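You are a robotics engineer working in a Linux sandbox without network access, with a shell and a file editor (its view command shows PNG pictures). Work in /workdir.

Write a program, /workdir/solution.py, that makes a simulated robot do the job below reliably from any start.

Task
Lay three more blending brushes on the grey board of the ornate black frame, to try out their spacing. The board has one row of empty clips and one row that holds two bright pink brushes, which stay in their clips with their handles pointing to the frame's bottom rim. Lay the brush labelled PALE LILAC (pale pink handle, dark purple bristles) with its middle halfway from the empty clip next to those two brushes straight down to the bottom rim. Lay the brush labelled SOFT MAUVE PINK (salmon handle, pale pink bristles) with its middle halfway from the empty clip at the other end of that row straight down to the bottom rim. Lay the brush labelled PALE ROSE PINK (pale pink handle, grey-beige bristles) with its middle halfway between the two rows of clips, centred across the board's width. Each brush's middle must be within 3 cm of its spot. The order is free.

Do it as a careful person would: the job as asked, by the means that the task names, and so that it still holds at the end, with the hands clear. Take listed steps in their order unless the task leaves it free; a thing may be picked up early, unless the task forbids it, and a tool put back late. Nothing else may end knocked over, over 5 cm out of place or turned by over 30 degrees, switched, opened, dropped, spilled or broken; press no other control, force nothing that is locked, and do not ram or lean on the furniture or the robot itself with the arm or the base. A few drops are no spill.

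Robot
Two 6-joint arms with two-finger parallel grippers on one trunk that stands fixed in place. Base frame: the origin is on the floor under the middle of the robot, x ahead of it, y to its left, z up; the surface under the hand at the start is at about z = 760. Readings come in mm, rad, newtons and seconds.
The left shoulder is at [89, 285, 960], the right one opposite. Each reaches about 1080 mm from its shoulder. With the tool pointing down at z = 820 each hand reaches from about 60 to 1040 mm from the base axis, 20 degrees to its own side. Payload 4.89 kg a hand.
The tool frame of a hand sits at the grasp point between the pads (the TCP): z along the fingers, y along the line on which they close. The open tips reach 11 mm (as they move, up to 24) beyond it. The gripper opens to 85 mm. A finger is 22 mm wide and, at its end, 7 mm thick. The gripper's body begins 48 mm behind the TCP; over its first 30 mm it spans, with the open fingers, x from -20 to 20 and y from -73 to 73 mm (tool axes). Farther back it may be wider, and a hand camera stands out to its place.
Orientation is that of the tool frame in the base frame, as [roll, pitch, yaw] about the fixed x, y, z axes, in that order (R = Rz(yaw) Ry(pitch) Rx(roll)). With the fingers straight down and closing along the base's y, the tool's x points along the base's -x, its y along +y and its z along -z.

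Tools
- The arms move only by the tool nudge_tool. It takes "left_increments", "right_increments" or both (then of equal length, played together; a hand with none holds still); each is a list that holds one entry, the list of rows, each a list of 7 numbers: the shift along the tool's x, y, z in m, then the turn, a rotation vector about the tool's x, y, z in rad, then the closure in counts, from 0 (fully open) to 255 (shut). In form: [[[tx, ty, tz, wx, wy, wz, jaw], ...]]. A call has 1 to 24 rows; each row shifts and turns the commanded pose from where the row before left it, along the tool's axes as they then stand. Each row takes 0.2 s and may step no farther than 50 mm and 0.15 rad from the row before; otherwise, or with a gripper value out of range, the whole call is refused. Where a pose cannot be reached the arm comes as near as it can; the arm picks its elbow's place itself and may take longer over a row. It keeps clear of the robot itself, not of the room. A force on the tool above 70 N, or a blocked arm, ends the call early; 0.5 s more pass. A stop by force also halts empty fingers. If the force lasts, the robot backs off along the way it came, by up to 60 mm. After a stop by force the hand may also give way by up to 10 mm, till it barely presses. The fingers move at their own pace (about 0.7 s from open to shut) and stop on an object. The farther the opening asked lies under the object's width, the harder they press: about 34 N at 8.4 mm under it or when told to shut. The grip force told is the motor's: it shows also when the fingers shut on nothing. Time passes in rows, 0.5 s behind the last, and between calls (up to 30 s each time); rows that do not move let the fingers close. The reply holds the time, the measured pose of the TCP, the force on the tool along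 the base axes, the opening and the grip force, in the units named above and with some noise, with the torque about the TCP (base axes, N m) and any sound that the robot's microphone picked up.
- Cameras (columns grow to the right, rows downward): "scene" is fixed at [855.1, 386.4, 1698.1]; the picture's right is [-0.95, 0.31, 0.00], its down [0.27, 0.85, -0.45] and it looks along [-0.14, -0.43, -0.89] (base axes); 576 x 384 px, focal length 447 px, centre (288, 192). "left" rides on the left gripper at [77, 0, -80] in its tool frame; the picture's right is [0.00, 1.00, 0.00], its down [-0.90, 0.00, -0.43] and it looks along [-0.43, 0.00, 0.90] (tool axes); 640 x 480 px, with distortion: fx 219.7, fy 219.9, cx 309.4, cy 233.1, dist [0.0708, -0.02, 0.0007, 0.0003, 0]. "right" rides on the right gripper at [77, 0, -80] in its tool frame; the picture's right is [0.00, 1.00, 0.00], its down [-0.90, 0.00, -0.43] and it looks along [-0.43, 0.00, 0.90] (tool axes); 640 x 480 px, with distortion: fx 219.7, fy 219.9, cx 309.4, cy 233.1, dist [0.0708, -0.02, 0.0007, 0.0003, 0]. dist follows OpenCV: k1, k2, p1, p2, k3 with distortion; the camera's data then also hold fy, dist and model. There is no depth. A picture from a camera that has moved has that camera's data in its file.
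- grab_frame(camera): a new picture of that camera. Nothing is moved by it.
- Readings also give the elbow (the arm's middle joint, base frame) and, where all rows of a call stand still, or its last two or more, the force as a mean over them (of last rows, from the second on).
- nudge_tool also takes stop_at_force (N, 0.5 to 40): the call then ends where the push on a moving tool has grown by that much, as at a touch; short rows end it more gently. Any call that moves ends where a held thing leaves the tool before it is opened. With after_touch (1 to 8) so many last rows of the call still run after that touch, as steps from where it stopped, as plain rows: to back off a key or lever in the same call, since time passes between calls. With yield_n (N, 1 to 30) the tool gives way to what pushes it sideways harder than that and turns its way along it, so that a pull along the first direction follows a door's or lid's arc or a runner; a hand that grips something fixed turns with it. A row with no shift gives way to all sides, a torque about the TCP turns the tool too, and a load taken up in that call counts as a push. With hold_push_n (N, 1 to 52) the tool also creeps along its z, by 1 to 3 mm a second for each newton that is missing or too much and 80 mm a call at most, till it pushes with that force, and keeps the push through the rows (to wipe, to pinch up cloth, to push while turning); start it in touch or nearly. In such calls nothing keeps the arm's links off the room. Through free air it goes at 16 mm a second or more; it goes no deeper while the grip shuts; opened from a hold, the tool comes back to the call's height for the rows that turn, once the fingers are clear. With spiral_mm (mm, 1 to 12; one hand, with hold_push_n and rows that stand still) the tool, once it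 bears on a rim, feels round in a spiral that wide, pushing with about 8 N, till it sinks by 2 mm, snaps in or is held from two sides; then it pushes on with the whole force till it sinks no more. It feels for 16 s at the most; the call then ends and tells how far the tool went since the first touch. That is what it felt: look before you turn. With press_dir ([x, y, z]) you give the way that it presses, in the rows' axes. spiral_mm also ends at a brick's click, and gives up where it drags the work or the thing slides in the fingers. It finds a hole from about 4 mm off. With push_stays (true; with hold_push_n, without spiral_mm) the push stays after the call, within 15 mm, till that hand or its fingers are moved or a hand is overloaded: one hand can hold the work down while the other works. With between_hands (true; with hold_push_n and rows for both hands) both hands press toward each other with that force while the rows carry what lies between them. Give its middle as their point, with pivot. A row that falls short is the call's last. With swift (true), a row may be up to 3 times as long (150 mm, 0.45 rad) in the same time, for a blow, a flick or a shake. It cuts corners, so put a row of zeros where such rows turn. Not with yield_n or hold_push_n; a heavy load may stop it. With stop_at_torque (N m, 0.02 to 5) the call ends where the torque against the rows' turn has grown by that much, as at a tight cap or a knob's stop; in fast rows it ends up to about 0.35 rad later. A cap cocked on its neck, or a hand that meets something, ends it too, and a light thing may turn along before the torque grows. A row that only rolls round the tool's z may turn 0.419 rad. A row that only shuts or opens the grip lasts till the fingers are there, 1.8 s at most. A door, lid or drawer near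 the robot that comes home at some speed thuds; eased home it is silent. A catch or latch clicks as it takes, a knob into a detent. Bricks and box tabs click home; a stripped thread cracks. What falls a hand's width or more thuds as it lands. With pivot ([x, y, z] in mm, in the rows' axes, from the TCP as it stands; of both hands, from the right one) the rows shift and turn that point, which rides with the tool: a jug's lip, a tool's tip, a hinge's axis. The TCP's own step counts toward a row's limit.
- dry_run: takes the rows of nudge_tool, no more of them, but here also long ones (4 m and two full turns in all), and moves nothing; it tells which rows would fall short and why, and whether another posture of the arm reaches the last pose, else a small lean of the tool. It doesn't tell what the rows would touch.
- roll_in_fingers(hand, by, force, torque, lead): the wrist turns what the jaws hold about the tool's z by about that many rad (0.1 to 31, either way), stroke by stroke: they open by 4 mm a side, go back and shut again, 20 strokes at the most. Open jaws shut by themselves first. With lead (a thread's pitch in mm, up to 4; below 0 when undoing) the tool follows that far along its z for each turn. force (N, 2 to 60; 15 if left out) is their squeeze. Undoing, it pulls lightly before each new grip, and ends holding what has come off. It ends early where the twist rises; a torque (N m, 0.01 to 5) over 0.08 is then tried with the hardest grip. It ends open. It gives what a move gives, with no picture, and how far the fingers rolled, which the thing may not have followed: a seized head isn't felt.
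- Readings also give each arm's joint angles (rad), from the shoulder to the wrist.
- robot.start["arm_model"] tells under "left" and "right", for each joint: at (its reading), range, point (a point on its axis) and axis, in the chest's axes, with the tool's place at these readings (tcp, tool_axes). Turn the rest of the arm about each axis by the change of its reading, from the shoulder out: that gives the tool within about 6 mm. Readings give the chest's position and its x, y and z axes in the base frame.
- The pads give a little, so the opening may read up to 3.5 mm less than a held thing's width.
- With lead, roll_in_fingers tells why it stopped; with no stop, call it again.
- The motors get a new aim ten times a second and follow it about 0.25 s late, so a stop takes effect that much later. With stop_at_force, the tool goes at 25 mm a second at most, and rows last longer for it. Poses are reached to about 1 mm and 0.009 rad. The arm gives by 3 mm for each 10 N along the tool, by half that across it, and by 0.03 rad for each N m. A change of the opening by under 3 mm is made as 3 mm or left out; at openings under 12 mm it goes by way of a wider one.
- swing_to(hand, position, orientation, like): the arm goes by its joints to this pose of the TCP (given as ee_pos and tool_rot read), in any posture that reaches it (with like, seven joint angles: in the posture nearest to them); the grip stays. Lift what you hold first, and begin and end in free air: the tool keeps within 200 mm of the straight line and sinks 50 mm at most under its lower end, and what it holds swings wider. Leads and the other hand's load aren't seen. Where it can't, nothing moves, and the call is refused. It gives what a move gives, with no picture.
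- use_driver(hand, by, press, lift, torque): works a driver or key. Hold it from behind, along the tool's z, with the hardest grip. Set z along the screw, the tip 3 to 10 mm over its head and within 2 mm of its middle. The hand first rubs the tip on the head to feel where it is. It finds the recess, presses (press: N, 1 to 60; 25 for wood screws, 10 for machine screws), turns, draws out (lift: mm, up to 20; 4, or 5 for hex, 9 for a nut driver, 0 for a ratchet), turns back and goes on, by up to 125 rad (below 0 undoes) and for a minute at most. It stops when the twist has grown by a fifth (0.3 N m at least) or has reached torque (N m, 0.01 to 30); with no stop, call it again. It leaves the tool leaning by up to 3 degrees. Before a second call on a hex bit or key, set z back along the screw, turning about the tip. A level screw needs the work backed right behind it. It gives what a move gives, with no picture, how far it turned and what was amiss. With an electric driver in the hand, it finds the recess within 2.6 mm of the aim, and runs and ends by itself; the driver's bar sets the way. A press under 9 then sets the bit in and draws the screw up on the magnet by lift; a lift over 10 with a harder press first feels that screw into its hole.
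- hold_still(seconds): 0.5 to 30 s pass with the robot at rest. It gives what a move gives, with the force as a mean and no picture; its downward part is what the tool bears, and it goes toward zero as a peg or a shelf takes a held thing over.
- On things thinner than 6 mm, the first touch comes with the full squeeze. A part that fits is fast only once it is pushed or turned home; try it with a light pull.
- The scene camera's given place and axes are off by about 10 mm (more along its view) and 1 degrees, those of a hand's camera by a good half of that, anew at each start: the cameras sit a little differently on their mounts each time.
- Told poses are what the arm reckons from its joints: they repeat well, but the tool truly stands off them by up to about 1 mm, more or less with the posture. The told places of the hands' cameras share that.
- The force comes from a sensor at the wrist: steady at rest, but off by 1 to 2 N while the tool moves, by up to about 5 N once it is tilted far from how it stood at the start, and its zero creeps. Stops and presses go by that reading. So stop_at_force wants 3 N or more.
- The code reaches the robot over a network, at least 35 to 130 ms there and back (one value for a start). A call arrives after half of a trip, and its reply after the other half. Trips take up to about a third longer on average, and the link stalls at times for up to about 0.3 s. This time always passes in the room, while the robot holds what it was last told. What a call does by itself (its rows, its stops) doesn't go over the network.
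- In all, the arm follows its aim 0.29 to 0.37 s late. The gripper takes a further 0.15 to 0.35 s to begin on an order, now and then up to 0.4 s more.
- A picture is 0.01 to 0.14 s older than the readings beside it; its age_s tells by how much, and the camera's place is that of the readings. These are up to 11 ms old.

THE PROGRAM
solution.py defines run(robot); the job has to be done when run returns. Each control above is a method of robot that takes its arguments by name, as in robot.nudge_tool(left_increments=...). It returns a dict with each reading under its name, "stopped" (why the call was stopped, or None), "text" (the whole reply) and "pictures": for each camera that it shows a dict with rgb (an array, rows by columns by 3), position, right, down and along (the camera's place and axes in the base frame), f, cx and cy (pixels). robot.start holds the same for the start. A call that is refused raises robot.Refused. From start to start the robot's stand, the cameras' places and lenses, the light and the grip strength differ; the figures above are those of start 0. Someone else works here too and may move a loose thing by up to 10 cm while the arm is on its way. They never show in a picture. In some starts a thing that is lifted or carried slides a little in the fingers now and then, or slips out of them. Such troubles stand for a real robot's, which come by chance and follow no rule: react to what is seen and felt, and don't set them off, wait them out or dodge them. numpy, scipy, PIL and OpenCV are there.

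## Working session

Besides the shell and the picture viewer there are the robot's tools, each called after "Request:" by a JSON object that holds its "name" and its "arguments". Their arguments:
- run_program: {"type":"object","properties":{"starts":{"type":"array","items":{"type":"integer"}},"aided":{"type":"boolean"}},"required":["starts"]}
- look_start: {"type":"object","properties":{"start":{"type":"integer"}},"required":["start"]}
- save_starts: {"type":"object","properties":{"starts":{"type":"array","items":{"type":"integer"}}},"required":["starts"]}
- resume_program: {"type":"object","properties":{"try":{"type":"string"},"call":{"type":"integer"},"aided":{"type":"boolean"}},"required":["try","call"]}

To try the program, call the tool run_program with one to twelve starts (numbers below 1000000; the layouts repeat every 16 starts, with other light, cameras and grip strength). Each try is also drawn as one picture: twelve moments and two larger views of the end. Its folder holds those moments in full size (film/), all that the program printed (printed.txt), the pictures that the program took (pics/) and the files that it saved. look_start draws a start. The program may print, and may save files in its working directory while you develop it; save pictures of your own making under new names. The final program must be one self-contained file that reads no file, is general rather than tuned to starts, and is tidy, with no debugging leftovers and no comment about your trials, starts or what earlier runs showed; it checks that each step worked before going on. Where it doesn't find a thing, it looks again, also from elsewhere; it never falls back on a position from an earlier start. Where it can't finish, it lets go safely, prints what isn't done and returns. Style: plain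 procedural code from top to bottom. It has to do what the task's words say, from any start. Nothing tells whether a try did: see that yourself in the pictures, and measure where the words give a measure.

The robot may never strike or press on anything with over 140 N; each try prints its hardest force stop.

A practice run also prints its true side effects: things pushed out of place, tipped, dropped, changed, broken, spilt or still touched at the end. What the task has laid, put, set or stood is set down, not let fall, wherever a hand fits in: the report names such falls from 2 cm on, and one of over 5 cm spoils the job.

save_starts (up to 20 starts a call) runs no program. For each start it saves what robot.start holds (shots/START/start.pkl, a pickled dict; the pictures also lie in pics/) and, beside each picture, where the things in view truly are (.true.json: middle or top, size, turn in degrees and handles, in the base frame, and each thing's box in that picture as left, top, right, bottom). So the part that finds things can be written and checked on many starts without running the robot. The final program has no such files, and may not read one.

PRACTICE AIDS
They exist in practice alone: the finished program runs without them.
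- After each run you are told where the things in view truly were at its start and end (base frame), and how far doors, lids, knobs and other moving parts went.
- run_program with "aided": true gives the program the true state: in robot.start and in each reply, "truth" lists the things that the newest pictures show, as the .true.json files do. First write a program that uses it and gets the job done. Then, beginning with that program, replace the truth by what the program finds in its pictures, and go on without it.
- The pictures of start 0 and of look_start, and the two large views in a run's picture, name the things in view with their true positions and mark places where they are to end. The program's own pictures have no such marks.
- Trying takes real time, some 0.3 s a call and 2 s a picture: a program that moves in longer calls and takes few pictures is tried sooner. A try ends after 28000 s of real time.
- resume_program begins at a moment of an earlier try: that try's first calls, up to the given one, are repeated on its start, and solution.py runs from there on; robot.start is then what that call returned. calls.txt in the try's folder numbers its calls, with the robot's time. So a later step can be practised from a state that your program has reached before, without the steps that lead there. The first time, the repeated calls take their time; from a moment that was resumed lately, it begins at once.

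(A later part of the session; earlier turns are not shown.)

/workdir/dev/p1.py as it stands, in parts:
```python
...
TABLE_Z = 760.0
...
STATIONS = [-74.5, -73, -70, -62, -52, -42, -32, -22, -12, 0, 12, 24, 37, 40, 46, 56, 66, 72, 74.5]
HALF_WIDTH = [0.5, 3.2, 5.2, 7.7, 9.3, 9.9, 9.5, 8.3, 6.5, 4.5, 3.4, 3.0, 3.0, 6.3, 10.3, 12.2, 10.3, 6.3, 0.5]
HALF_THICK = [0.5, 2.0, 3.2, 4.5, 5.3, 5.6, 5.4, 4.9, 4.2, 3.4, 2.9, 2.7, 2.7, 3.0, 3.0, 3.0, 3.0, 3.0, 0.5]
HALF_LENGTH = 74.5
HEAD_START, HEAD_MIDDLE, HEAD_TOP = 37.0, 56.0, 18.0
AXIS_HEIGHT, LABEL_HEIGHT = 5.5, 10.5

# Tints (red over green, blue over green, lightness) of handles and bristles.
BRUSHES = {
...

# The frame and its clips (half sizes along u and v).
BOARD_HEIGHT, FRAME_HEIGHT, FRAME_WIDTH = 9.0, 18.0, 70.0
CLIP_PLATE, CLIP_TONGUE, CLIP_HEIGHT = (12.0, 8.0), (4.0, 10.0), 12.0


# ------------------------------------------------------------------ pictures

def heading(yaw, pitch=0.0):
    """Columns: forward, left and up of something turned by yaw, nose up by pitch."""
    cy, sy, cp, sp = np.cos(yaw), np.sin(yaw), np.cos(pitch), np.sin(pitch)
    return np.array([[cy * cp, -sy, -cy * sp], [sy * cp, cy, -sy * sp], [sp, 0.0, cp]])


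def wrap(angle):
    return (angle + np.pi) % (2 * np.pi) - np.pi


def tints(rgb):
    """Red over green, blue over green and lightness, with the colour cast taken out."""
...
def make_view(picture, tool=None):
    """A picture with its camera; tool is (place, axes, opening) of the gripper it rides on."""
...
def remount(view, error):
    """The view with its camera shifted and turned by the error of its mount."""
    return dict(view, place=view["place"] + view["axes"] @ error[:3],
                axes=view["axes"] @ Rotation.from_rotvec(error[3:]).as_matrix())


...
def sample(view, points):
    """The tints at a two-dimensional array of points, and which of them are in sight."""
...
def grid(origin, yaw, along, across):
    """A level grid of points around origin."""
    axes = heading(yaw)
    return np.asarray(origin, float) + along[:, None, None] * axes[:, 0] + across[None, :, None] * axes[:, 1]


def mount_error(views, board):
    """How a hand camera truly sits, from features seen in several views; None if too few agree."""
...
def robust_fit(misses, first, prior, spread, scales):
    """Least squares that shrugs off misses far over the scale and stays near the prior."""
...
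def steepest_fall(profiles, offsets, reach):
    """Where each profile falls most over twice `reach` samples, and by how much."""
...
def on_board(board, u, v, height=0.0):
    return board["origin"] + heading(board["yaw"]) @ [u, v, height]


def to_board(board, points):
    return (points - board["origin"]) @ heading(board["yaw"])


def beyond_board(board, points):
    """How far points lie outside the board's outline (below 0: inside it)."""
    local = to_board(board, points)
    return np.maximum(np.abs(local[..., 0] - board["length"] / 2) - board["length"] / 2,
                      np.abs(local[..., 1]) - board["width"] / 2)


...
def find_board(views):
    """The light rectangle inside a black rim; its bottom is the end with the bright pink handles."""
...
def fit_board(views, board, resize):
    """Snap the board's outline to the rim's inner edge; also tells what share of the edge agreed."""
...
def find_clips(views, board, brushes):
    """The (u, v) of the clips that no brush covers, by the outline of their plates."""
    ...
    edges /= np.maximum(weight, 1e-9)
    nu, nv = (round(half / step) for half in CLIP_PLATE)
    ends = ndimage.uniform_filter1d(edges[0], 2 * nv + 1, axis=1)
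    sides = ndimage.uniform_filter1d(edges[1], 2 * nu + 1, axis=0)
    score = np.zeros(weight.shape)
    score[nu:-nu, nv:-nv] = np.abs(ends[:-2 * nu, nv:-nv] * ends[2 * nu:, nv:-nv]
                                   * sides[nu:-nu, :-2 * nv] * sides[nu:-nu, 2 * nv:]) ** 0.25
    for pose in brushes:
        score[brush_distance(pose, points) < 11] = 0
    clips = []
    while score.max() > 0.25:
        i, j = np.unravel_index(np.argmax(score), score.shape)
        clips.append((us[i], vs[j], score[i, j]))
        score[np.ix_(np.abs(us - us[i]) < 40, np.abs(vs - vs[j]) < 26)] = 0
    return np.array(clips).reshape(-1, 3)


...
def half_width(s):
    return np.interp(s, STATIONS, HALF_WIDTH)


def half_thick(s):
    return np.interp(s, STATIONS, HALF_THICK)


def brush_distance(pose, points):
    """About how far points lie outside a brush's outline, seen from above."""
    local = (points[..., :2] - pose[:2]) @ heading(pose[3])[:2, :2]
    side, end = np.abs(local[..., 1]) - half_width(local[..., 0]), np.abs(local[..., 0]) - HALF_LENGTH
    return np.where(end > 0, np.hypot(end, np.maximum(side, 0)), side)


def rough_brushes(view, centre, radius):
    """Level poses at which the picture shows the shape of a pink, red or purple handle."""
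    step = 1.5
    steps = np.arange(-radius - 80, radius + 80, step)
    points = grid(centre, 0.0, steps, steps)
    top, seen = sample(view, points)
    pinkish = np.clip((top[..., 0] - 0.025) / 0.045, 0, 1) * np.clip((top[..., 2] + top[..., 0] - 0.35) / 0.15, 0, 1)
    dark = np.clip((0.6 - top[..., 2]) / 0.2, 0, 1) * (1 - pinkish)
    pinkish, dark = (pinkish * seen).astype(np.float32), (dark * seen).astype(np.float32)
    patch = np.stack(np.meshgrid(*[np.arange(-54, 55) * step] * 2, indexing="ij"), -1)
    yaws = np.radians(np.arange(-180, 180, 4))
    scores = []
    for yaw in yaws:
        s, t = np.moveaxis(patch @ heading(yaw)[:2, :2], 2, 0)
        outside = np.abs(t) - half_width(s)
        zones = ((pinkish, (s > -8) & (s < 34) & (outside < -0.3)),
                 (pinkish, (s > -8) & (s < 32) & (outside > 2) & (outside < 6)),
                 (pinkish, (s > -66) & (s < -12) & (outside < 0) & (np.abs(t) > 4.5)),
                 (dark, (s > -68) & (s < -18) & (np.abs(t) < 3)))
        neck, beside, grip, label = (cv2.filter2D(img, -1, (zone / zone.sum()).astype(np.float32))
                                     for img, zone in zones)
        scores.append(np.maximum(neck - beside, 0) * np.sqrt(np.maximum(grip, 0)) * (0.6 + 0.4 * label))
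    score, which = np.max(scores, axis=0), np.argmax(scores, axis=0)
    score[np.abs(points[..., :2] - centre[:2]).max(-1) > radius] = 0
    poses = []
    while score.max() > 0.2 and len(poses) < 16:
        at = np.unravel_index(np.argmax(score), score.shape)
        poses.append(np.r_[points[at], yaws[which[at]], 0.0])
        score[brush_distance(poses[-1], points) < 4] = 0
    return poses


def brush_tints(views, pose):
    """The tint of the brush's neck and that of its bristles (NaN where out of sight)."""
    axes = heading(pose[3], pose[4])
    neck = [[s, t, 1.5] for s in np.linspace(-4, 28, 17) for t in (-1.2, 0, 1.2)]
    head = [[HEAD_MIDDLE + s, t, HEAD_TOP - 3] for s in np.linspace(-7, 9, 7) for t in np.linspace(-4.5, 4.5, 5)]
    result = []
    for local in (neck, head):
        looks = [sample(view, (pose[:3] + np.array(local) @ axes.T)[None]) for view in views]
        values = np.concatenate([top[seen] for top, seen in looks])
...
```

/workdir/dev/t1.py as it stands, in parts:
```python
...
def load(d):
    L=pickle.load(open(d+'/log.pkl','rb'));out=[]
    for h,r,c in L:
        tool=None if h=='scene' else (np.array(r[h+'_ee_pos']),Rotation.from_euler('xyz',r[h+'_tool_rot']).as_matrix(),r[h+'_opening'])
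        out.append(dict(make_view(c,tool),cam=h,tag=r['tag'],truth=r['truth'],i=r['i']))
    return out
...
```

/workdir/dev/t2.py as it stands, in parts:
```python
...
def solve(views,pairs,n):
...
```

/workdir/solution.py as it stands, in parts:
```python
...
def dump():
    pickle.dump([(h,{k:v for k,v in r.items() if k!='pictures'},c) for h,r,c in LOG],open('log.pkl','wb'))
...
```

View /workdir/dev/a.png

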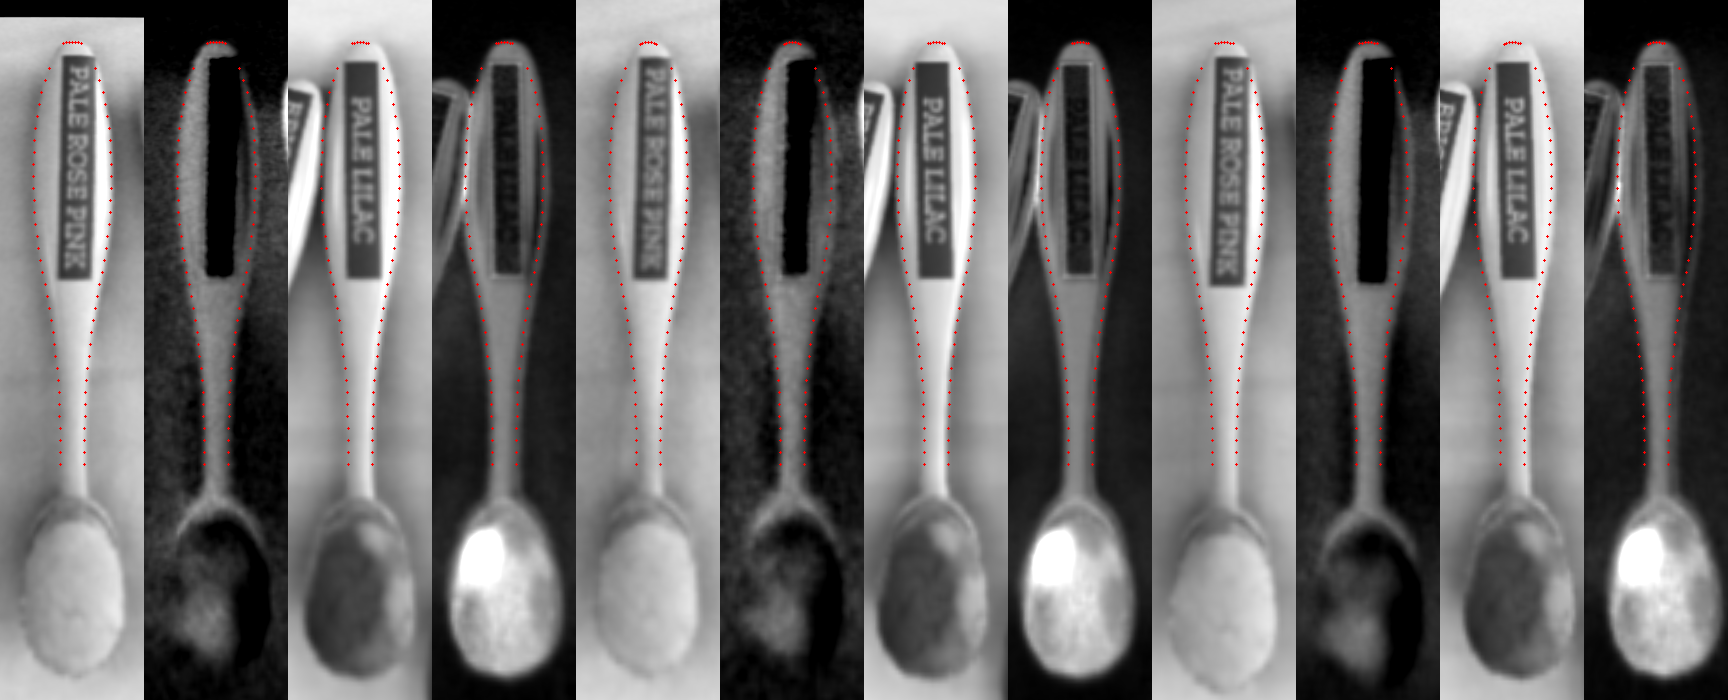

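```bash
cd /workdir; python3 - <<'E'
s=open('dev/p1.py').read()
s=s.replace('[0.5, 3.2, 5.2, 7.7, 9.3, 9.9, 9.5, 8.3, 6.5, 4.5, 3.4, 3.0, 3.0, 6.3,','[0.5, 3.4, 5.9, 8.2, 9.9, 10.4, 10.1, 9.1, 7.2, 4.8, 3.7, 3.2, 3.2, 6.3,')
a=s.index('# Tints (red over');b=s.index('# The frame and its clips')
s=s[:a]+'''# Colours as tints (see tints()): the handle's red and blue, the bristles' red, blue and lightness.
LILAC, MAUVE, ROSE = "PALE LILAC", "SOFT MAUVE PINK", "PALE ROSE PINK"
COLOURS = {
    ROSE: (0.065, -0.005, 0.035, -0.025, 0.78),
    MAUVE: (0.14, -0.03, 0.09, 0.01, 0.75),
    LILAC: (0.10, 0.10, 0.20, 0.15, 0.31),
}
COLOUR_SPREAD = np.array([0.025, 0.025, 0.05, 0.045, 0.25])

'''+s[b:]
a=s.index('def rough_brushes')
s=s[:a]+'''def rough_brushes(view, centre, radius):
    """Level poses at which the picture shows the shape of a pink, red or purple handle."""
    step = 1.5
    steps = np.arange(-radius - 80, radius + 80, step)
    points = grid(centre, 0.0, steps, steps)
    top, seen = sample(view, points)
    red = top[..., 0] * np.clip((top[..., 2] + top[..., 0] - 0.3) / 0.15, 0, 1) * seen
    nearby = np.clip(ndimage.maximum_filter(red, 7), 0.055, 0.16)
    pinkish = np.clip((red / nearby - 0.3) / 0.4, 0, 1).astype(np.float32)
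    dark = (np.clip((0.6 - top[..., 2]) / 0.2, 0, 1) * (1 - pinkish) * seen).astype(np.float32)
    patch = np.stack(np.meshgrid(*[np.arange(-48, 49) * step] * 2, indexing="ij"), -1)
    yaws = np.radians(np.arange(-180, 180, 4))
    scores = []
    for yaw in yaws:
        s, t = np.moveaxis(patch @ heading(yaw)[:2, :2], 2, 0)
        outside = np.abs(t) - half_width(s)
        neck, beside, grip, label = (np.float32(zone / zone.sum()) for zone in (
            (s > -8) & (s < 34) & (outside < -0.5),
            (s > -8) & (s < 32) & (outside > 1.5) & (outside < 5.5),
            (s > -66) & (s < -12) & (outside < -0.3) & (np.abs(t) > 4.5),
            (s > -68) & (s < -18) & (np.abs(t) < 3)))
        scores.append(np.maximum(cv2.filter2D(pinkish, -1, neck - beside), 0)
                      * np.sqrt(np.abs(cv2.filter2D(pinkish, -1, grip))) * (0.6 + 0.4 * cv2.filter2D(dark, -1, label)))
    score, which = np.max(scores, axis=0), np.argmax(scores, axis=0)
    score[np.abs(points[..., :2] - centre[:2]).max(-1) > radius] = 0
    poses = []
    while score.max() > 0.15 and len(poses) < 24:
        at = np.unravel_index(np.argmax(score), score.shape)
        poses.append(np.r_[points[at], yaws[which[at]], 0.0])
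        score[brush_distance(poses[-1], points) < 3] = 0
    return poses


def brush_colours(views, pose):
    """The colours of the brush at this pose, laid out as in COLOURS; NaN where out of sight."""
    axes = heading(pose[3], pose[4])
    neck = [[s, t, 1.5] for s in np.linspace(-6, 26, 17) for t in (-1.2, 0, 1.2)]
    head = [[HEAD_MIDDLE + s, t, HEAD_TOP - 3] for s in np.linspace(-7, 9, 7) for t in np.linspace(-4.5, 4.5, 5)]
    parts = []
    for local in (neck, head):
        looks = [sample(view, (pose[:3] + np.array(local) @ axes.T)[None]) for view in views]
        values = np.concatenate([top[seen] for top, seen in looks])
        parts.append(np.median(values, axis=0) if len(values) > 8 else np.full(3, np.nan))
    return np.r_[parts[0][:2], parts[1]]


def unlike(colours, others):
    """How far two sets of colours are apart; below 2 they count as the same."""
    n = min(len(colours), len(others))
    return np.linalg.norm(np.nan_to_num(np.subtract(colours[:n], others[:n]) / COLOUR_SPREAD[:n], nan=9))


def silhouette(pose, eye):
    """Points on the outline of handle and neck as seen from eye, and their outward normals."""
    axes = heading(pose[3], pose[4])
    eye = (eye - pose[:3]) @ axes
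    s = np.tile(np.arange(-68.0, 34, 3), 2)
    side = np.repeat([1.0, -1.0], len(s) // 2)
    ny, nz = side * eye[2] / np.hypot(*eye[1:]), -side * eye[1] / np.hypot(*eye[1:])
    a, b = half_width(s), half_thick(s)
    size = np.hypot(a * ny, b * nz)
    points, normals = np.c_[s, a * a * ny / size, b * b * nz / size], np.c_[0 * s, ny, nz]
    tip_centre, tip_size = np.array([4 - HALF_LENGTH, 0, 0]), np.array([4.5, 5.2, 3.0])
    sight = (eye - tip_centre) / np.linalg.norm(eye - tip_centre)
    tip_normals = np.array([[-1.0, t, 0] for t in np.linspace(-0.4, 0.4, 9)])
    tip_normals -= np.outer(tip_normals @ sight, sight)
    tip_normals /= np.linalg.norm(tip_normals, axis=1, keepdims=True)
    tips = tip_centre + tip_size ** 2 * tip_normals / np.linalg.norm(tip_size * tip_normals, axis=1, keepdims=True)
    return pose[:3] + np.r_[points, tips] @ axes.T, np.r_[normals, tip_normals] @ axes.T


def handle_likeness(view, points, handle):
    """How much the picture has the handle's tint at these points (0 to 1), and which are in sight."""
    top, seen = sample(view, points)
    strength = top[..., :2] @ handle / max(handle @ handle, 1e-4)
    lit = np.clip((top[..., 2] + top[..., 0] - 0.15) / 0.3, 0, 1)
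    return np.interp(strength, [0.2, 1.2, 1.8, 2.8], [0, 1, 1, 0]) * lit, seen


def shift_onto_brush(view, pose, handle):
    """The pose near the given one whose outline best encloses the handle's tint in this view."""
    edge, normal = silhouette(pose, view["place"])
    axes = heading(pose[3], pose[4])
    s = (edge - pose[:3]) @ axes[:, 0]
    tries = np.array(list(itertools.product(np.arange(-20, 21, 2.0), np.arange(-6, 7, 1.5), np.arange(-3, 4) * 0.03)))
    shifted = (edge + tries[:, None, :1] * axes[:, 0]
               + (tries[:, 1:2] + tries[:, 2:] * s)[..., None] * axes[:, 1])
    inside, seen = handle_likeness(view, shifted - 1.3 * normal, handle)
    outside, _ = handle_likeness(view, shifted + 1.5 * normal, handle)
    along, across, turn = tries[np.argmax(((inside - outside) * seen).sum(1))]
    return pose + np.r_[axes @ [along, across, 0], turn, 0]


def fit_brush(views, pose, handle, leeway):
    """Snap a pose to the handle's edges, its height within about `leeway`.

    Also tells the share of the outline that agrees, in the view where it is least."""
    handle = np.asarray(handle[:2], float)
    pose = prior = np.mean([shift_onto_brush(view, pose, handle) for view in views], axis=0)
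    share = 0.0
    for span in (5.0, 3.0, 2.4):
        offsets = np.arange(-span, span + 0.1, 0.2)
        edges, in_sight = [], []
        for view in views:
            edge, normal = silhouette(pose, view["place"])
            alike, seen = handle_likeness(view, edge[:, None] + offsets[:, None] * normal[:, None], handle)
            shift, fall = steepest_fall(alike, offsets, 5)
            keep = seen.all(1) & (fall > 0.15)
            if keep.sum() < 8:
                return pose, 0.0
            edges.append((view["place"], keep, (edge + shift[:, None] * normal)[keep], normal[keep]))
            in_sight.append(max(seen.all(1).sum(), 30))

        def misses(x):
            return [((silhouette(x, eye)[0][keep] - goal) * normal).sum(1) for eye, keep, goal, normal in edges]

        pose = robust_fit(lambda x: np.concatenate(misses(x)), pose, prior,
                          np.array([8, 8, leeway, 0.1, leeway / 60]), (span / 3,))
        share = min((np.abs(miss) < 0.8).sum() / count for miss, count in zip(misses(pose), in_sight))
    return pose, share


def find_brushes(views, centre, radius):
    """Pose and colours of the brushes around centre that all the views agree on, the clearest first."""
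    found = []
    for pose in rough_brushes(views[0], centre, radius):
        handle = brush_colours(views[:1], pose)[:2]
        if handle[0] > 0.03:
            pose, share = fit_brush(views, pose, handle, 10.0 if len(views) > 1 else 0.01)
            if share > 0.45:
                found.append((share, pose))
    brushes = []
    for share, pose in sorted(found, key=lambda item: -item[0]):
        axis = pose[:3] + np.outer(np.linspace(-60, 30, 10), heading(pose[3])[:, 0])
        if all((brush_distance(brush["pose"], axis) < 0).mean() < 0.5 for brush in brushes):
            brushes.append({"pose": pose, "colours": brush_colours(views, pose)})
    return brushes


def named(brushes, name):
    """The brush that has the colours of this name, or None."""
    fitting = [brush for brush in brushes if unlike(brush["colours"], COLOURS[name]) < 2
               and name == min(COLOURS, key=lambda other: unlike(brush["colours"], COLOURS[other]))]
    return fitting[0] if fitting else None
'''
s=s.replace("score[brush_distance(pose, points) < 11] = 0","score[brush_distance(pose, points) < 18] = 0")
s=s.replace("clips.append((us[i], vs[j], score[i, j]))","clips.append((us[i], vs[j]))").replace("np.array(clips).reshape(-1, 3)","np.array(clips).reshape(-1, 2)")
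s=s.replace('''CLIP_PLATE, CLIP_TONGUE, CLIP_HEIGHT = (12.0, 8.0), (4.0, 10.0), 12.0
''','''CLIP_PLATE, CLIP_TONGUE, CLIP_HEIGHT = (12.0, 8.0), (4.0, 10.0), 12.0

# The gripper and how it is moved.
SIDE = {"left": 1, "right": -1}
WIDE_OPEN, TIP_REACH, FINGER_HALF_WIDTH, FINGER_THICK = 85.0, 24.0, 11.0, 7.0
TOUCH_FORCE = 4.0
CARRY_Z = TABLE_Z + 42
TILTS = np.radians([0, 10, 18, 25])
SPOT_TOLERANCE = 21.0
''')
open('dev/p1.py','w').write(s)
E
cat > dev/p2.py <<'E'


# ------------------------------------------------------------------ the arms

def tool_axes(yaw, tilt):
    """The tool with its camera behind it and its fingers leaning forward by tilt."""
    return heading(yaw, tilt) * [-1, 1, -1]


def tool_pose(job, hand):
    now = job["now"]
    return np.array(now[hand + "_ee_pos"], float), Rotation.from_euler("xyz", now[hand + "_tool_rot"]).as_matrix()


def attitude(job, hand):
    axes = tool_pose(job, hand)[1]
    return np.arctan2(-axes[0, 1], axes[1, 1]), np.arcsin(np.clip(-axes[2, 0], -1, 1))


def opening(job, hand):
    return job["now"][hand + "_opening"]


def tip_drop(tilt):
    """How far the lowest corner of the fingers is under the TCP."""
    return TIP_REACH * np.cos(tilt) + FINGER_HALF_WIDTH * abs(np.sin(tilt))


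def reaches(job, hand, place, yaw, tilt):
    """Whether the arm gets to this pose with every joint well inside its range."""
    if abs(yaw) > 2.7:
        return False
    start = job["robot"].start
    model, chest = start["arm_model"][hand], np.array(start["chest axes"], float)
    joints = [i for i, axis in enumerate(model["axis"]) if any(axis)]
    at, limits, points, axes = (np.array(model[key], float)[joints] for key in ("at", "range", "point", "axis"))
    goal, goal_axes = chest @ (np.asarray(place) - start["chest position"]), chest @ tool_axes(yaw, tilt)
    change = np.zeros(len(joints))
    for _ in range(30):
        turn, shift, lines = np.eye(3), np.zeros(3), []
        for point, axis, step in zip(points, axes, Rotation.from_rotvec(axes * change[:, None]).as_matrix()):
            lines.append((turn @ point + shift, turn @ axis))
            turn, shift = turn @ step, shift + turn @ (point - step @ point)
        tcp = turn @ model["tcp"] + shift
        twist = Rotation.from_matrix(goal_axes @ np.array(model["tool_axes"]) @ turn.T).as_rotvec()
        miss = np.r_[(goal - tcp) / 300, twist]
        if np.linalg.norm(miss) < 1e-3:
            return bool(((at + change > limits[:, 0] + 0.25) & (at + change < limits[:, 1] - 0.25)).all())
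        pivots, ways = np.array(lines).transpose(1, 0, 2)
        jacobian = np.c_[np.cross(ways, tcp - pivots) / 300, ways]
        move = jacobian @ np.linalg.solve(jacobian.T @ jacobian + 1e-3 * np.eye(6), miss)
        change += move * min(1, 0.3 / np.abs(move).max())
    return False


def nudge(job, hand, rows, **options):
    """Play the rows; tells why they were stopped, or None."""
    jaw = float(np.clip(255 * (1 - job["grip"][hand] / WIDE_OPEN), 0, 255))
    rows = [[float(value) for value in row] + [jaw] for row in rows]
    for first in range(0, len(rows), 24):
        job["now"] = job["robot"].nudge_tool(**{hand + "_increments": [rows[first:first + 24]]}, **options)
        if job["now"]["stopped"]:
            return job["now"]["stopped"]
    return None


def straight_rows(job, hand, goal, yaw, tilt, step):
    place, axes = tool_pose(job, hand)
    first, last = np.array(attitude(job, hand)), np.array([yaw, tilt])
    count = int(max(np.linalg.norm(goal - place) / step, np.linalg.norm(last - first) / 0.12)) + 1
    rows = []
    for i in range(1, count + 1):
        turn = Rotation.from_matrix(axes.T @ tool_axes(*(first + (last - first) * i / count))).as_rotvec()
        turn *= min(1, 0.145 / max(np.linalg.norm(turn), 1e-9))
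        rows.append([*(axes.T @ (goal - place) / count / 1000), *turn])
        axes = axes @ Rotation.from_rotvec(turn).as_matrix()
    return rows


def holding(job, hand):
    return job["grip"][hand] == 0 and opening(job, hand) > 3


def go(job, hand, goal, yaw, tilt, step=40.0):
    """Move straight through free air. Ends early if the fingers lose what they hold."""
    goal = np.asarray(goal, float)
    for _ in range(2):
        stopped = nudge(job, hand, straight_rows(job, hand, goal, yaw, tilt, step))
        if stopped and "left the tool" in stopped:
            nudge(job, hand, np.zeros((3, 6)))
            if not holding(job, hand):
                return
        elif stopped:
            raise RuntimeError(f"the {hand} arm was {stopped}")
        elif np.linalg.norm(tool_pose(job, hand)[0] - goal) < 4:
            return
    raise RuntimeError(f"the {hand} arm did not get to {goal.round()}")


def rise(job, hand, z, step=15.0):
    place = tool_pose(job, hand)[0]
    if place[2] < z - 0.5:
        go(job, hand, [*place[:2], z], *attitude(job, hand), step)


def feel_down(job, hand, goal, yaw, tilt):
    """Sink slowly to the goal, or till the hand touches something; tells whether it did."""
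    rows = straight_rows(job, hand, np.asarray(goal, float), yaw, tilt, 3.0)
    return nudge(job, hand, rows, stop_at_force=TOUCH_FORCE) is not None


def grip(job, hand, width):
    job["grip"][hand] = width
    if abs(opening(job, hand) - width) > 1.5:
        nudge(job, hand, np.zeros((1, 6)))


def release(job, hand):
    """Open just enough to free the brush and lift the fingers clear of it."""
    grip(job, hand, max(opening(job, hand) + 8, 16))
    rise(job, hand, CARRY_Z + 45)


def let_go_safely(job, hand):
    if holding(job, hand):
        feel_down(job, hand, [*tool_pose(job, hand)[0][:2], TABLE_Z + TIP_REACH - 5], *attitude(job, hand))
    if job["grip"][hand] == 0:
        release(job, hand)
    rise(job, hand, CARRY_Z + 45)


def park(job, hand):
    let_go_safely(job, hand)
    job["grip"][hand] = WIDE_OPEN
    go(job, hand, [540, 400 * SIDE[hand], TABLE_Z + 220], 0.0, 0.0)


def photograph(job, hand):
    picture = job["robot"].grab_frame(camera=hand)["pictures"][hand]
    view = make_view(picture, (*tool_pose(job, hand), opening(job, hand)))
    return remount(view, job["mount"].get(hand, np.zeros(6)))


def look_from(job, hand, eye, yaw):
    """A picture taken from above eye's place, or from as near to it as the arm reaches."""
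    yaw = float(np.clip(wrap(yaw), -2.4, 2.4))
    start = job["robot"].start
    inward = np.r_[np.add(start["arm_model"][hand]["point"][0], start["chest position"])[:2] - eye[:2], 0]
    inward /= np.linalg.norm(inward)
    for back in range(0, 400, 20):
        tilt = min(back / 500, 0.3) * max(-inward @ heading(yaw)[:, 0], 0)
        place = eye + back * inward - tool_axes(yaw, tilt) @ job["camera"][hand]
        if reaches(job, hand, place, yaw, tilt):
            job["grip"][hand] = WIDE_OPEN
            go(job, hand, place, yaw, tilt)
            grip(job, hand, WIDE_OPEN)
            return photograph(job, hand)
    raise RuntimeError(f"the {hand} camera cannot be brought over {eye.round()}")


# ------------------------------------------------------------------ the plan

def pose_on_board(board, pose):
    """A brush's pose in the base frame, from its pose in the board's axes."""
    return np.r_[on_board(board, *pose[:3]), wrap(pose[3] + board["yaw"]), pose[4]]


def clip_distance(clips, local):
    """How far places on the board are from the nearest clip's tongue."""
    over = np.abs(local[..., None, :2] - clips) - CLIP_TONGUE
    return np.linalg.norm(np.maximum(over, 0), axis=-1).min(-1)


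def read_board(views, board):
    """The clips, the two pink brushes and the three spots, in the board's axes; None if unclear."""
    centre = on_board(board, board["length"] / 4, 0, AXIS_HEIGHT)
    for view in views:
        pink = [brush["pose"] for brush in find_brushes([view], centre, board["width"] / 2)
                if brush["colours"][0] > 0.24 and beyond_board(board, brush["pose"][:3]) < 0]
        if len(pink) == 2:
            break
    else:
        return None
    clips = find_clips(views, board, pink)
    pink = np.array([np.r_[to_board(board, pose[:3]), pose[3] - board["yaw"], 0] for pose in pink])
    rows = []
    for group in (clips[clips[:, 0] < pink[:, 0].mean() + HALF_LENGTH], clips[clips[:, 0] > pink[:, 0].mean() + HALF_LENGTH]):
        level = np.abs(group[:, :1] - group[:, 0]) < 7
        if len(group) < 3 or level.sum(1).max() < 3:
            return None
        rows.append(group[level[np.argmax(level.sum(1))]])
    lower, upper = rows
    away = -np.sign(pink[:, 1].mean())
    lower = lower[np.argsort(away * lower[:, 1])]
    gaps = np.diff(np.r_[(away * pink[:, 1]).max(), away * lower[:, 1], board["width"] / 2])
    if gaps.max() > 1.5 * gaps[1:-1].min() or gaps.min() < 0.55 * np.median(gaps):
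        return None
    spots = {LILAC: lower[0] * [0.5, 1], MAUVE: lower[-1] * [0.5, 1],
             ROSE: np.array([(lower[:, 0].mean() + upper[:, 0].mean()) / 2, 0])}
    return {"clips": np.r_[lower, upper, [[lower[0, 0], v] for v in pink[:, 1]]], "pink": pink, "spots": spots}


def locate_board(job, views):
    """Find the board anew in these views; tells whether it was found."""
    board = find_board(views)
    if board is not None:
        board, share = fit_board(views, board, resize=True)
        if share > 0.7:
            job["board"] = board
            return True
    return False


def first_sight(job, hand):
    """Roughly where the board is: by the scene camera, else by the hand's."""
    job["board"] = find_board([make_view(job["robot"].grab_frame(camera="scene")["pictures"]["scene"])])
    for x, y in ((700, 0), (700, 250), (500, 0), (500, 250)):
        if job["board"] is None:
            job["board"] = find_board([look_from(job, hand, np.array([x, y * SIDE[hand], TABLE_Z + 380]), 0.0)])
    if job["board"] is None:
        raise RuntimeError("the frame was not found")


def survey(job, hand):
    """Look at the frame from several sides, to learn how the hand's camera sits and what is on the board."""
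    side = SIDE[hand]
    job["mount"].pop(hand, None)
    for extra in (0, 20, -15):
        first_sight(job, hand)
        board = job["board"]
        eyes = ((0, 210, 200, 0), (100, 230, 165, -75), (60, 20, 150, -10), (20, 0, 230, 0), (50, 80, 165, 55))
        views = [look_from(job, hand, on_board(board, u - extra, side * v, height + abs(extra)),
                           side * np.radians(yaw)) for u, v, height, yaw in eyes]
        error = mount_error(views, board)
        if error is None:
            continue
        views = [remount(view, error) for view in views]
        if locate_board(job, views):
            job["layout"] = job["layout"] or read_board(views[3:] + views[:3], job["board"])
            if job["layout"]:
                job["mount"][hand] = error
                return
    raise RuntimeError("the board and its clips could not be measured")


def flat_pose(board, clips, spot, taken, best_yaw):
    """The pose nearest to the spot in which a brush lies flat on the board, clear of rim, clips and brushes.

    A brush is longer than the way from a clip to the rim, so its neck may pass between two clips."""
    us, vs = np.arange(-110, 111.0), np.arange(-110, 111.0)
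    local = grid([*spot, 0], 0.0, us, vs)
    free = np.min([clip_distance(clips, local)] + [brush_distance(pose, local) - 2 for pose in taken], axis=0)
    inside = -beyond_board(dict(board, origin=np.zeros(3), yaw=0.0), local)
    s = np.arange(-72.5, 73, 2.5)
    radius = np.minimum(half_width(s), HALF_LENGTH - np.abs(s))
    shifts = grid([0, 0, 0], 0.0, np.arange(-28, 29.0), np.arange(-28, 29.0)).reshape(-1, 3)[:, :2]
    shifts = shifts[np.linalg.norm(shifts, axis=1) < SPOT_TOLERANCE - 2]
    best, best_cost = None, np.inf
    for yaw in best_yaw + np.radians(np.arange(-60, 61, 2)):
        cells = np.moveaxis(shifts[:, None] + np.outer(s, heading(yaw)[:2, 0]) - [us[0], vs[0]], 2, 0)
        room, to_rim = ((ndimage.map_coordinates(field, cells, order=1) - radius).min(1) for field in (free, inside))
        cost = (np.linalg.norm(shifts, axis=1) + 3 * abs(yaw - best_yaw) - 0.5 * np.minimum(room, 5)
                + 10 * np.maximum(2.5 - room, 0) + 10 * np.maximum(-1 - to_rim, 0))
        if cost.min() < best_cost:
            best, best_cost = np.r_[spot + shifts[np.argmin(cost)], AXIS_HEIGHT, yaw, 0], cost.min()
    return best


def goal_pose(job, hand, name):
    """Where this brush is to lie, in the board's axes. The two tight spots get their room first."""
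    board, layout = job["board"], job["layout"]
    shoulder = job["robot"].start["arm_model"][hand]["point"][0]
    for each, spot in layout["spots"].items():
        if each not in job["goals"]:
            way = on_board(board, *spot) - shoulder
            best_yaw = wrap(np.arctan2(way[1], way[0]) - board["yaw"]) if each == ROSE else 0.0
            job["goals"][each] = flat_pose(board, layout["clips"], spot, [*layout["pink"], *job["goals"].values()], best_yaw)
        if each == name:
            return job["goals"][name]


def floor_height(job, view, points, others):
    """The height of whatever a finger would come down on at these points."""
    board = job["board"]
    beyond = beyond_board(board, points)
    top, seen = sample(view, points * [1, 1, 0] + [0, 0, TABLE_Z + BOARD_HEIGHT])
    height = np.where(beyond < 2, TABLE_Z + BOARD_HEIGHT, TABLE_Z)
    ornament = (beyond < 1.6 * FRAME_WIDTH) & seen & (top[..., 2] < 0.2)
    height[(beyond >= 2) & ((beyond < 20) | ornament)] = TABLE_Z + FRAME_HEIGHT
    height[clip_distance(job["layout"]["clips"], to_board(board, points)) < 1] = TABLE_Z + BOARD_HEIGHT + CLIP_HEIGHT
    for pose in others + [pose_on_board(board, pose) for pose in job["layout"]["pink"]]:
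        s = (points - pose[:3]) @ heading(pose[3])[:, 0]
        crest = pose[2] + s * np.tan(pose[4]) + np.where(s > HEAD_START, HEAD_TOP, half_thick(s))
        height = np.where(brush_distance(pose, points) < 0.5, np.maximum(height, crest), height)
    return height


def grasp_place(pose, station, tilt):
    """The TCP's place for fingers astride the brush at this station, as deep as its underside."""
    on_axis = pose[:3] + station * heading(pose[3], pose[4])[:, 0]
    return on_axis - heading(pose[3])[:, 0] * TIP_REACH * np.sin(tilt) + [0, 0, tip_drop(tilt) - AXIS_HEIGHT]


def choose_grasp(job, hand, view, pose, others, goal, failed):
    """(station, opening, tilt at the pick, tilt at the goal): near the middle, with room for the fingers."""
    options = []
    for station, margin in itertools.product((0, 6, 12, -8, -18, -28, -38, -48), (4.5, 2.5)):
        along = station + np.linspace(-1, 1, 13) * (FINGER_HALF_WIDTH + 1)
        half = half_width(along[1:-1]).max()
        across = np.linspace(half + 1, half + margin + FINGER_THICK + 1, 7)
        floor = floor_height(job, view, grid(pose[:3], pose[3], along, np.r_[-across, across]), others)
        depth = pose[2] + station * np.sin(pose[4]) - floor.max()
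        cost = abs(station) / 6 + 3 * max(3 - depth, 0) - 1.5 * margin + 12 * sum(abs(station - s) < 7 for s in failed)
        options.append((cost, station, 2 * (half + margin)))
    for _, station, width in sorted(options):
        for tilt in TILTS:
            pick_tilt = min(tilt + pose[4], TILTS[-1] + 0.04)
            if all(reaches(job, hand, grasp_place(at, station, lean) + [0, 0, 50], at[3], lean)
                   for at, lean in ((goal, tilt), (pose, pick_tilt))):
                return station, width, pick_tilt, tilt
    return None


# ------------------------------------------------------------------- the job

def surface_z(job, place):
    """About how high a brush's axis lies at this place."""
    return TABLE_Z + AXIS_HEIGHT + np.interp(beyond_board(job["board"], place), [-20, 10, 45, FRAME_WIDTH + 10],
                                             [BOARD_HEIGHT, FRAME_HEIGHT - 2, FRAME_HEIGHT - 4, 0])


def pick_out(job, brushes, name):
    """The named brush. Once handled it may have rolled over: then the one with its handle that is no other known brush."""
    brush = named(brushes, name)
    if brush is None and name in job["handled"]:
        strangers = [other for other in brushes if unlike(other["colours"], COLOURS[name][:2]) < 1.5
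                     and np.isfinite(other["colours"]).all()
                     and all(unlike(other["colours"], known) > 2 for known in job["bystanders"])]
        brush = strangers[0] if len(strangers) == 1 else None
    elif brush is not None and name not in job["handled"]:
        job["bystanders"] += [other["colours"] for other in brushes if not any(named([other], n) for n in COLOURS)]
    return brush


def look_over(job, hand, place):
    """The brushes around a place, seen from well above."""
    view = look_from(job, hand, np.array([place[0] - 85, place[1], TABLE_Z + 270]), 0.0)
    return find_brushes([view], np.r_[place[:2], surface_z(job, place[:3])], 170)


def look_closely(job, hand, pose):
    """Two views of a brush's place, from its left and its right."""
    back = -45 if abs(pose[3]) < 2.4 else 45
    eyes = [np.r_[pose[:2], TABLE_Z + 180] + heading(pose[3]) @ [back, across, 0] for across in (-40, 40)]
    eyes.sort(key=lambda eye: np.linalg.norm(eye - tool_pose(job, hand)[0]))
    return [look_from(job, hand, eye, pose[3] + np.pi * (back > 0)) for eye in eyes][::-1]


def measure_brush(job, hand, name, pose):
    """Find the brush at or around its last known pose: (its pose, the poses of its neighbours, a view), or None."""
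    for offset in (None, (0, 0), (0, 0), (-90, 0), (0, 90), (0, -90), (90, 0)):
        if offset is not None:
            brush = pick_out(job, look_over(job, hand, pose[:3] + [*offset, 0]), name)
            if brush is None:
                continue
            pose = brush["pose"]
        views = look_closely(job, hand, pose)
        brushes = find_brushes(views, np.r_[pose[:2], surface_z(job, pose[:3])], 115)
        brush = pick_out(job, brushes, name)
        if brush is not None and np.linalg.norm(brush["pose"][:2] - pose[:2]) < 35:
            return brush["pose"], [other["pose"] for other in brushes if other is not brush], views[0]
    return None


def check_board(job, hand, view):
    """Make sure that the frame is still where it was, and find it again if not."""
    board, share = fit_board([view], job["board"], resize=False)
    if share > 0.6:
        return board
    if not locate_board(job, [view]):
        place, (yaw, tilt) = tool_pose(job, hand)[0], attitude(job, hand)
        go(job, hand, place + heading(yaw) @ [-90, 0, 110], yaw, tilt, 25.0)
        found = locate_board(job, [photograph(job, hand)])
        go(job, hand, place, yaw, tilt, 25.0)
        if not found:
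            raise RuntimeError("the frame is no longer where it was")
    return job["board"]


def off_spot(job, board, name, pose):
    """How far the brush's middle is from its spot, and how far its higher end is off the board."""
    local = to_board(board, pose[:3])
    return np.linalg.norm(local[:2] - job["layout"]["spots"][name]), local[2] - AXIS_HEIGHT + 50 * abs(pose[4])


def in_tool(job, hand, pose):
    """A brush's middle and direction in the tool's axes."""
    place, axes = tool_pose(job, hand)
    return (pose[:3] - place) @ axes, heading(pose[3], pose[4])[:, 0] @ axes


def held_pose(job, hand, hold):
    place, axes = tool_pose(job, hand)
    way = axes @ hold[1]
    return np.r_[place + axes @ hold[0], np.arctan2(way[1], way[0]), np.arcsin(way[2])]


def pick_up(job, hand, name, pose, station, width, tilt):
    """Grip the brush. Tells how it then lies in the tool, or "moved" or "missed"."""
    job["grip"][hand] = width
    place = grasp_place(pose, station, tilt)
    hover = max(place[2] + 35, CARRY_Z + tip_drop(tilt))
    go(job, hand, [*place[:2], hover], pose[3], tilt)
    grip(job, hand, width)
    seen, share = fit_brush([photograph(job, hand)], pose, COLOURS[name], 0.1)
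    if share < 0.45 or np.linalg.norm(seen[:2] - pose[:2]) > 5:
        return "moved"
    pose, place = seen, grasp_place(seen, station, tilt)
    touched = feel_down(job, hand, place - [0, 0, 3], pose[3], tilt)
    z = tool_pose(job, hand)[0][2]
    if z > place[2] + AXIS_HEIGHT - 1:
        return "missed"
    go(job, hand, [*place[:2], z + 1.2 if touched else place[2] - 1], pose[3], tilt)
    seen, share = fit_brush([photograph(job, hand)], pose, COLOURS[name], 0.5)
    if share < 0.35 or np.linalg.norm(seen[:2] - pose[:2]) > 6:
        return "moved"
    grip(job, hand, 0)
    job["handled"].add(name)
    if not 4 < opening(job, hand) < width - 2:
        return "missed"
    middle, way = in_tool(job, hand, seen)
    return middle * [1, 0, 1], way


def bring_over(job, hand, hold, goal, tilt):
    """The TCP's place and yaw that put the held brush at the goal."""
    way = tool_axes(0.0, tilt) @ hold[1]
    yaw = goal[3] - np.arctan2(way[1], way[0])
    return goal[:3] - tool_axes(yaw, tilt) @ hold[0], yaw


def carry_and_lay(job, hand, name, hold, tilt):
    """Carry the brush low to its goal and set it down by touch. Tells where it was last in the fingers."""
    hover = max(CARRY_Z + tip_drop(tilt), tool_pose(job, hand)[0][2] + 25)
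    rise(job, hand, hover)
    board = job["board"]
    for attempt in range(4):
        place, yaw = bring_over(job, hand, hold, pose_on_board(board, job["goals"][name]), tilt)
        if holding(job, hand):
            go(job, hand, [*place[:2], hover], yaw, tilt, 25.0)
        if not holding(job, hand):
            break

        # The brush may have slid in the fingers, and the frame may have been moved.
        view, width = photograph(job, hand), opening(job, hand)
        seen, share = fit_brush([view], held_pose(job, hand, hold), COLOURS[name], 0.5)
        if share > 0.35:
            hold = in_tool(job, hand, seen)
        board = check_board(job, hand, view)
        aim, yaw = bring_over(job, hand, hold, pose_on_board(board, job["goals"][name]), tilt)
        if np.linalg.norm(aim[:2] - place[:2]) > 12 and attempt < 3:
            continue
        if holding(job, hand):
            go(job, hand, aim + [0, 0, CLIP_HEIGHT + 9], yaw, tilt, 10.0)
        if holding(job, hand):
            feel_down(job, hand, aim - [0, 0, 8], yaw, tilt)
        is_down = tool_pose(job, hand)[0][2] < aim[2] + 4.5 and abs(opening(job, hand) - width) < 1
        if is_down or attempt == 3 or not holding(job, hand):
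            break
        rise(job, hand, hover)
    return held_pose(job, hand, hold)


def lay_brush(job, hand, name, pose):
    """Bring the brush to its spot, again and again if need be, till it is seen to lie there."""
    goal_pose(job, hand, name)
    failed, propped = [], 0
    for attempt in range(9):
        found = measure_brush(job, hand, name, pose)
        if found is None:
            return
        pose, others, view = found
        if beyond_board(job["board"], pose[:3]) < 0:
            miss, lift = off_spot(job, check_board(job, hand, view), name, pose)
            if miss < SPOT_TOLERANCE and (lift < 5 or propped == 2):
                job["laid"][name] = (pose, miss)
                return
            propped += miss < SPOT_TOLERANCE
        grasp = choose_grasp(job, hand, view, pose, others, pose_on_board(job["board"], job["goals"][name]), failed)
        if grasp is None or attempt == 8:
            return
        station, width, pick_tilt, tilt = grasp
        hold = pick_up(job, hand, name, pose, station, width, pick_tilt)
        if hold == "missed":
            failed.append(station)
        elif hold != "moved":
            pose, failed = carry_and_lay(job, hand, name, hold, tilt), []
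            if not holding(job, hand):
                print(f"{name} slipped out of the fingers; looking for it.")
        if job["grip"][hand] == 0:
            release(job, hand)
        rise(job, hand, CARRY_Z + 45)


def look_for(job, hand, names, widely):
    """Rough poses of the named brushes that lie on this hand's side of the frame or on it."""
    beside = job["board"]["width"] / 2 + FRAME_WIDTH + 50
    places = [(60, beside)] + widely * [(80, 30), (-90, beside), (200, beside), (60, beside + 170), (-170, 60)]
    found = {}
    for u, v in places:
        if len(found) < len(names):
            brushes = look_over(job, hand, on_board(job["board"], u, v * SIDE[hand]))
            for name in names:
                brush = pick_out(job, brushes, name)
                if brush is not None:
                    found.setdefault(name, brush["pose"])
    return found


def check_laid(job, hand):
    """Look once more at the brushes on the board, and strike off any that has left its spot."""
    view = look_from(job, hand, on_board(job["board"], 50, 0, 210), 0.0)
    board = check_board(job, hand, view)
    for name, (pose, _) in list(job["laid"].items()):
        pose, share = fit_brush([view], pose, COLOURS[name], 0.1)
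        miss = off_spot(job, board, name, pose)[0]
        job["laid"][name] = (pose, miss)
        if share < 0.35 or miss > SPOT_TOLERANCE + 2:
            del job["laid"][name]


def run(robot):
    job = {"robot": robot, "now": robot.start, "grip": {hand: WIDE_OPEN for hand in SIDE}, "camera": {}, "mount": {},
           "board": None, "layout": None, "goals": {}, "laid": {}, "handled": set(), "bystanders": []}
    for hand in SIDE:
        place, axes = tool_pose(job, hand)
        job["camera"][hand] = (robot.start["pictures"][hand]["position"] - place) @ axes

    # The hands take turns; from its second turn on, a hand searches farther afield.
    try:
        park(job, "right")
        for turn, hand in enumerate(list(SIDE) * 3):
            wanted = [name for name in COLOURS if name not in job["laid"]]
            if not wanted:
                break
            try:
                if hand not in job["mount"]:
                    survey(job, hand)
                for name, pose in look_for(job, hand, wanted, widely=turn > 1).items():
                    lay_brush(job, hand, name, pose)
                if len(job["laid"]) == len(COLOURS):
                    check_laid(job, hand)
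            except (RuntimeError, robot.Refused) as trouble:
                print(f"Interrupted: {trouble}.")
                job["mount"].pop(hand, None)
            park(job, hand)
    except (RuntimeError, robot.Refused) as trouble:
        print(f"Stopped: {trouble}.")

    for name in COLOURS:
        if name in job["laid"]:
            print(f"{name} lies on the board, {job['laid'][name][1]:.0f} mm from its spot.")
        else:
            print(f"NOT DONE: {name} was not seen to lie at its spot.")
E
cat > dev/dbg.py <<'E'


# ---- development wrapper (not in the final file)
import pickle as _pk, time as _tm, traceback as _tb
_LOG, _TXT, _ST = [], [], {}
def _f(x):
    if isinstance(x, dict):
        if 'robot' in x: return ''
        if 'tints' in x: return 'V'
        return '{' + ' '.join(f'{k}:{_f(v)}' for k, v in x.items()) + '}'
    if isinstance(x, np.ndarray): return _f(x.tolist())
    if isinstance(x, (list, tuple)): return '[' + ' '.join(_f(v) for v in x) + ']'
    if isinstance(x, float): return '%.1f' % x if abs(x) > 3.2 else '%.2f' % x
    return str(x)
def _wrap(n):
    f = globals()[n]
    def g(*a, **k):
        if a and isinstance(a[0], dict) and 'robot' in a[0]: _ST['job'] = a[0]
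        r = f(*a, **k)
        _TXT.append(f"{_ST['job']['now']['time_s']} {n}({' '.join(_f(x) for x in a[:4])}) -> {_f(r)}")
        return r
    globals()[n] = g
for _n in 'park mount_error locate_board read_board goal_pose choose_grasp find_brushes measure_brush check_board off_spot pick_up carry_and_lay feel_down bring_over look_for'.split(): _wrap(_n)
_fb = fit_brush
def fit_brush(views, pose, handle, leeway):
    r = _fb(views, pose, handle, leeway)
    if 0.05 < leeway < 5: _TXT.append(f'   fit {_f(pose)} -> {_f(r)}')
    return r
class _R:
    def __init__(s, r): s.r = r; s.start = r.start; s.Refused = r.Refused; s.now = r.start
    def nudge_tool(s, **k):
        s.now = s.r.nudge_tool(**k)
        if s.now['stopped'] and 'as was asked' not in s.now['stopped']: _TXT.append('STOP ' + s.now['stopped'])
        return s.now
    def grab_frame(s, camera):
        r = s.r.grab_frame(camera=camera); t = r.get('truth')
        _LOG.append((camera, dict({k: v for k, v in s.now.items() if k != 'pictures'}, truth=t, tag='', i=0, mount=_ST['job']['mount'].get(camera)), r['pictures'][camera]))
        h = camera if camera != 'scene' else 'left'
        _TXT.append(f"   PIC {len(_LOG)-1} {camera} {_f(s.now[h+'_ee_pos'])} o={s.now[h+'_opening']} " + (' '.join('%d,%d,%d/%d/%d' % (*t[i]['centre'], t[i]['yaw'], t[i]['tilt']) for i in (2, 4, 0)) if t else ''))
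        return r
_run = run
def run(robot):
    t = _tm.process_time()
    try: _run(_R(robot))
    except Exception: print(_tb.format_exc())
    _pk.dump(_LOG, open('log.pkl', 'wb')); open('txt.txt', 'w').write('\n'.join(_TXT) + '\n')
    _pk.dump({k: v for k, v in _ST['job'].items() if k not in ('robot', 'now')}, open('job.pkl', 'wb'))
    print('cpu', round(_tm.process_time() - t), 'pics', len(_LOG))
E
cat dev/p1.py dev/p2.py dev/dbg.py > solution.py; cat dev/p1.py dev/p2.py > dev/sol.py; cd dev; python3 - <<'E'
from sol import *
import pickle,types,time
st=pickle.load(open('../shots/1/start.pkl','rb'));job={'robot':types.SimpleNamespace(start=st)}
t=time.time()
for p,y,tl in (([974,-5,845],-25,25),([974,-5,845],-25,18),([900,250,840],0,-25),([870,60,840],0,0),([870,60,840],140,0),([870,-70,850],-90,25)):print(reaches(job,'left',p,*np.radians([y,tl])),end=' ')
print(time.time()-t)
b=dict(origin=np.array([797.3,-10,769]),yaw=0,length=307,width=250);cl=np.array([[108,-25],[108,14],[108,53],[107,93]])
for sp in([54,-25],[54,93]):print(flat_pose(b,cl,np.array(sp),[np.array([82,-60,5,.03,0])],0),time.time()-t)
E
```

```text
True False False True True True 0.015809297561645508
[ 72.         -20.           5.5          0.31415927   0.        ] 0.2701859474182129
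[71.         86.          5.5        -0.27925268  0.        ] 0.5319736003875732
```

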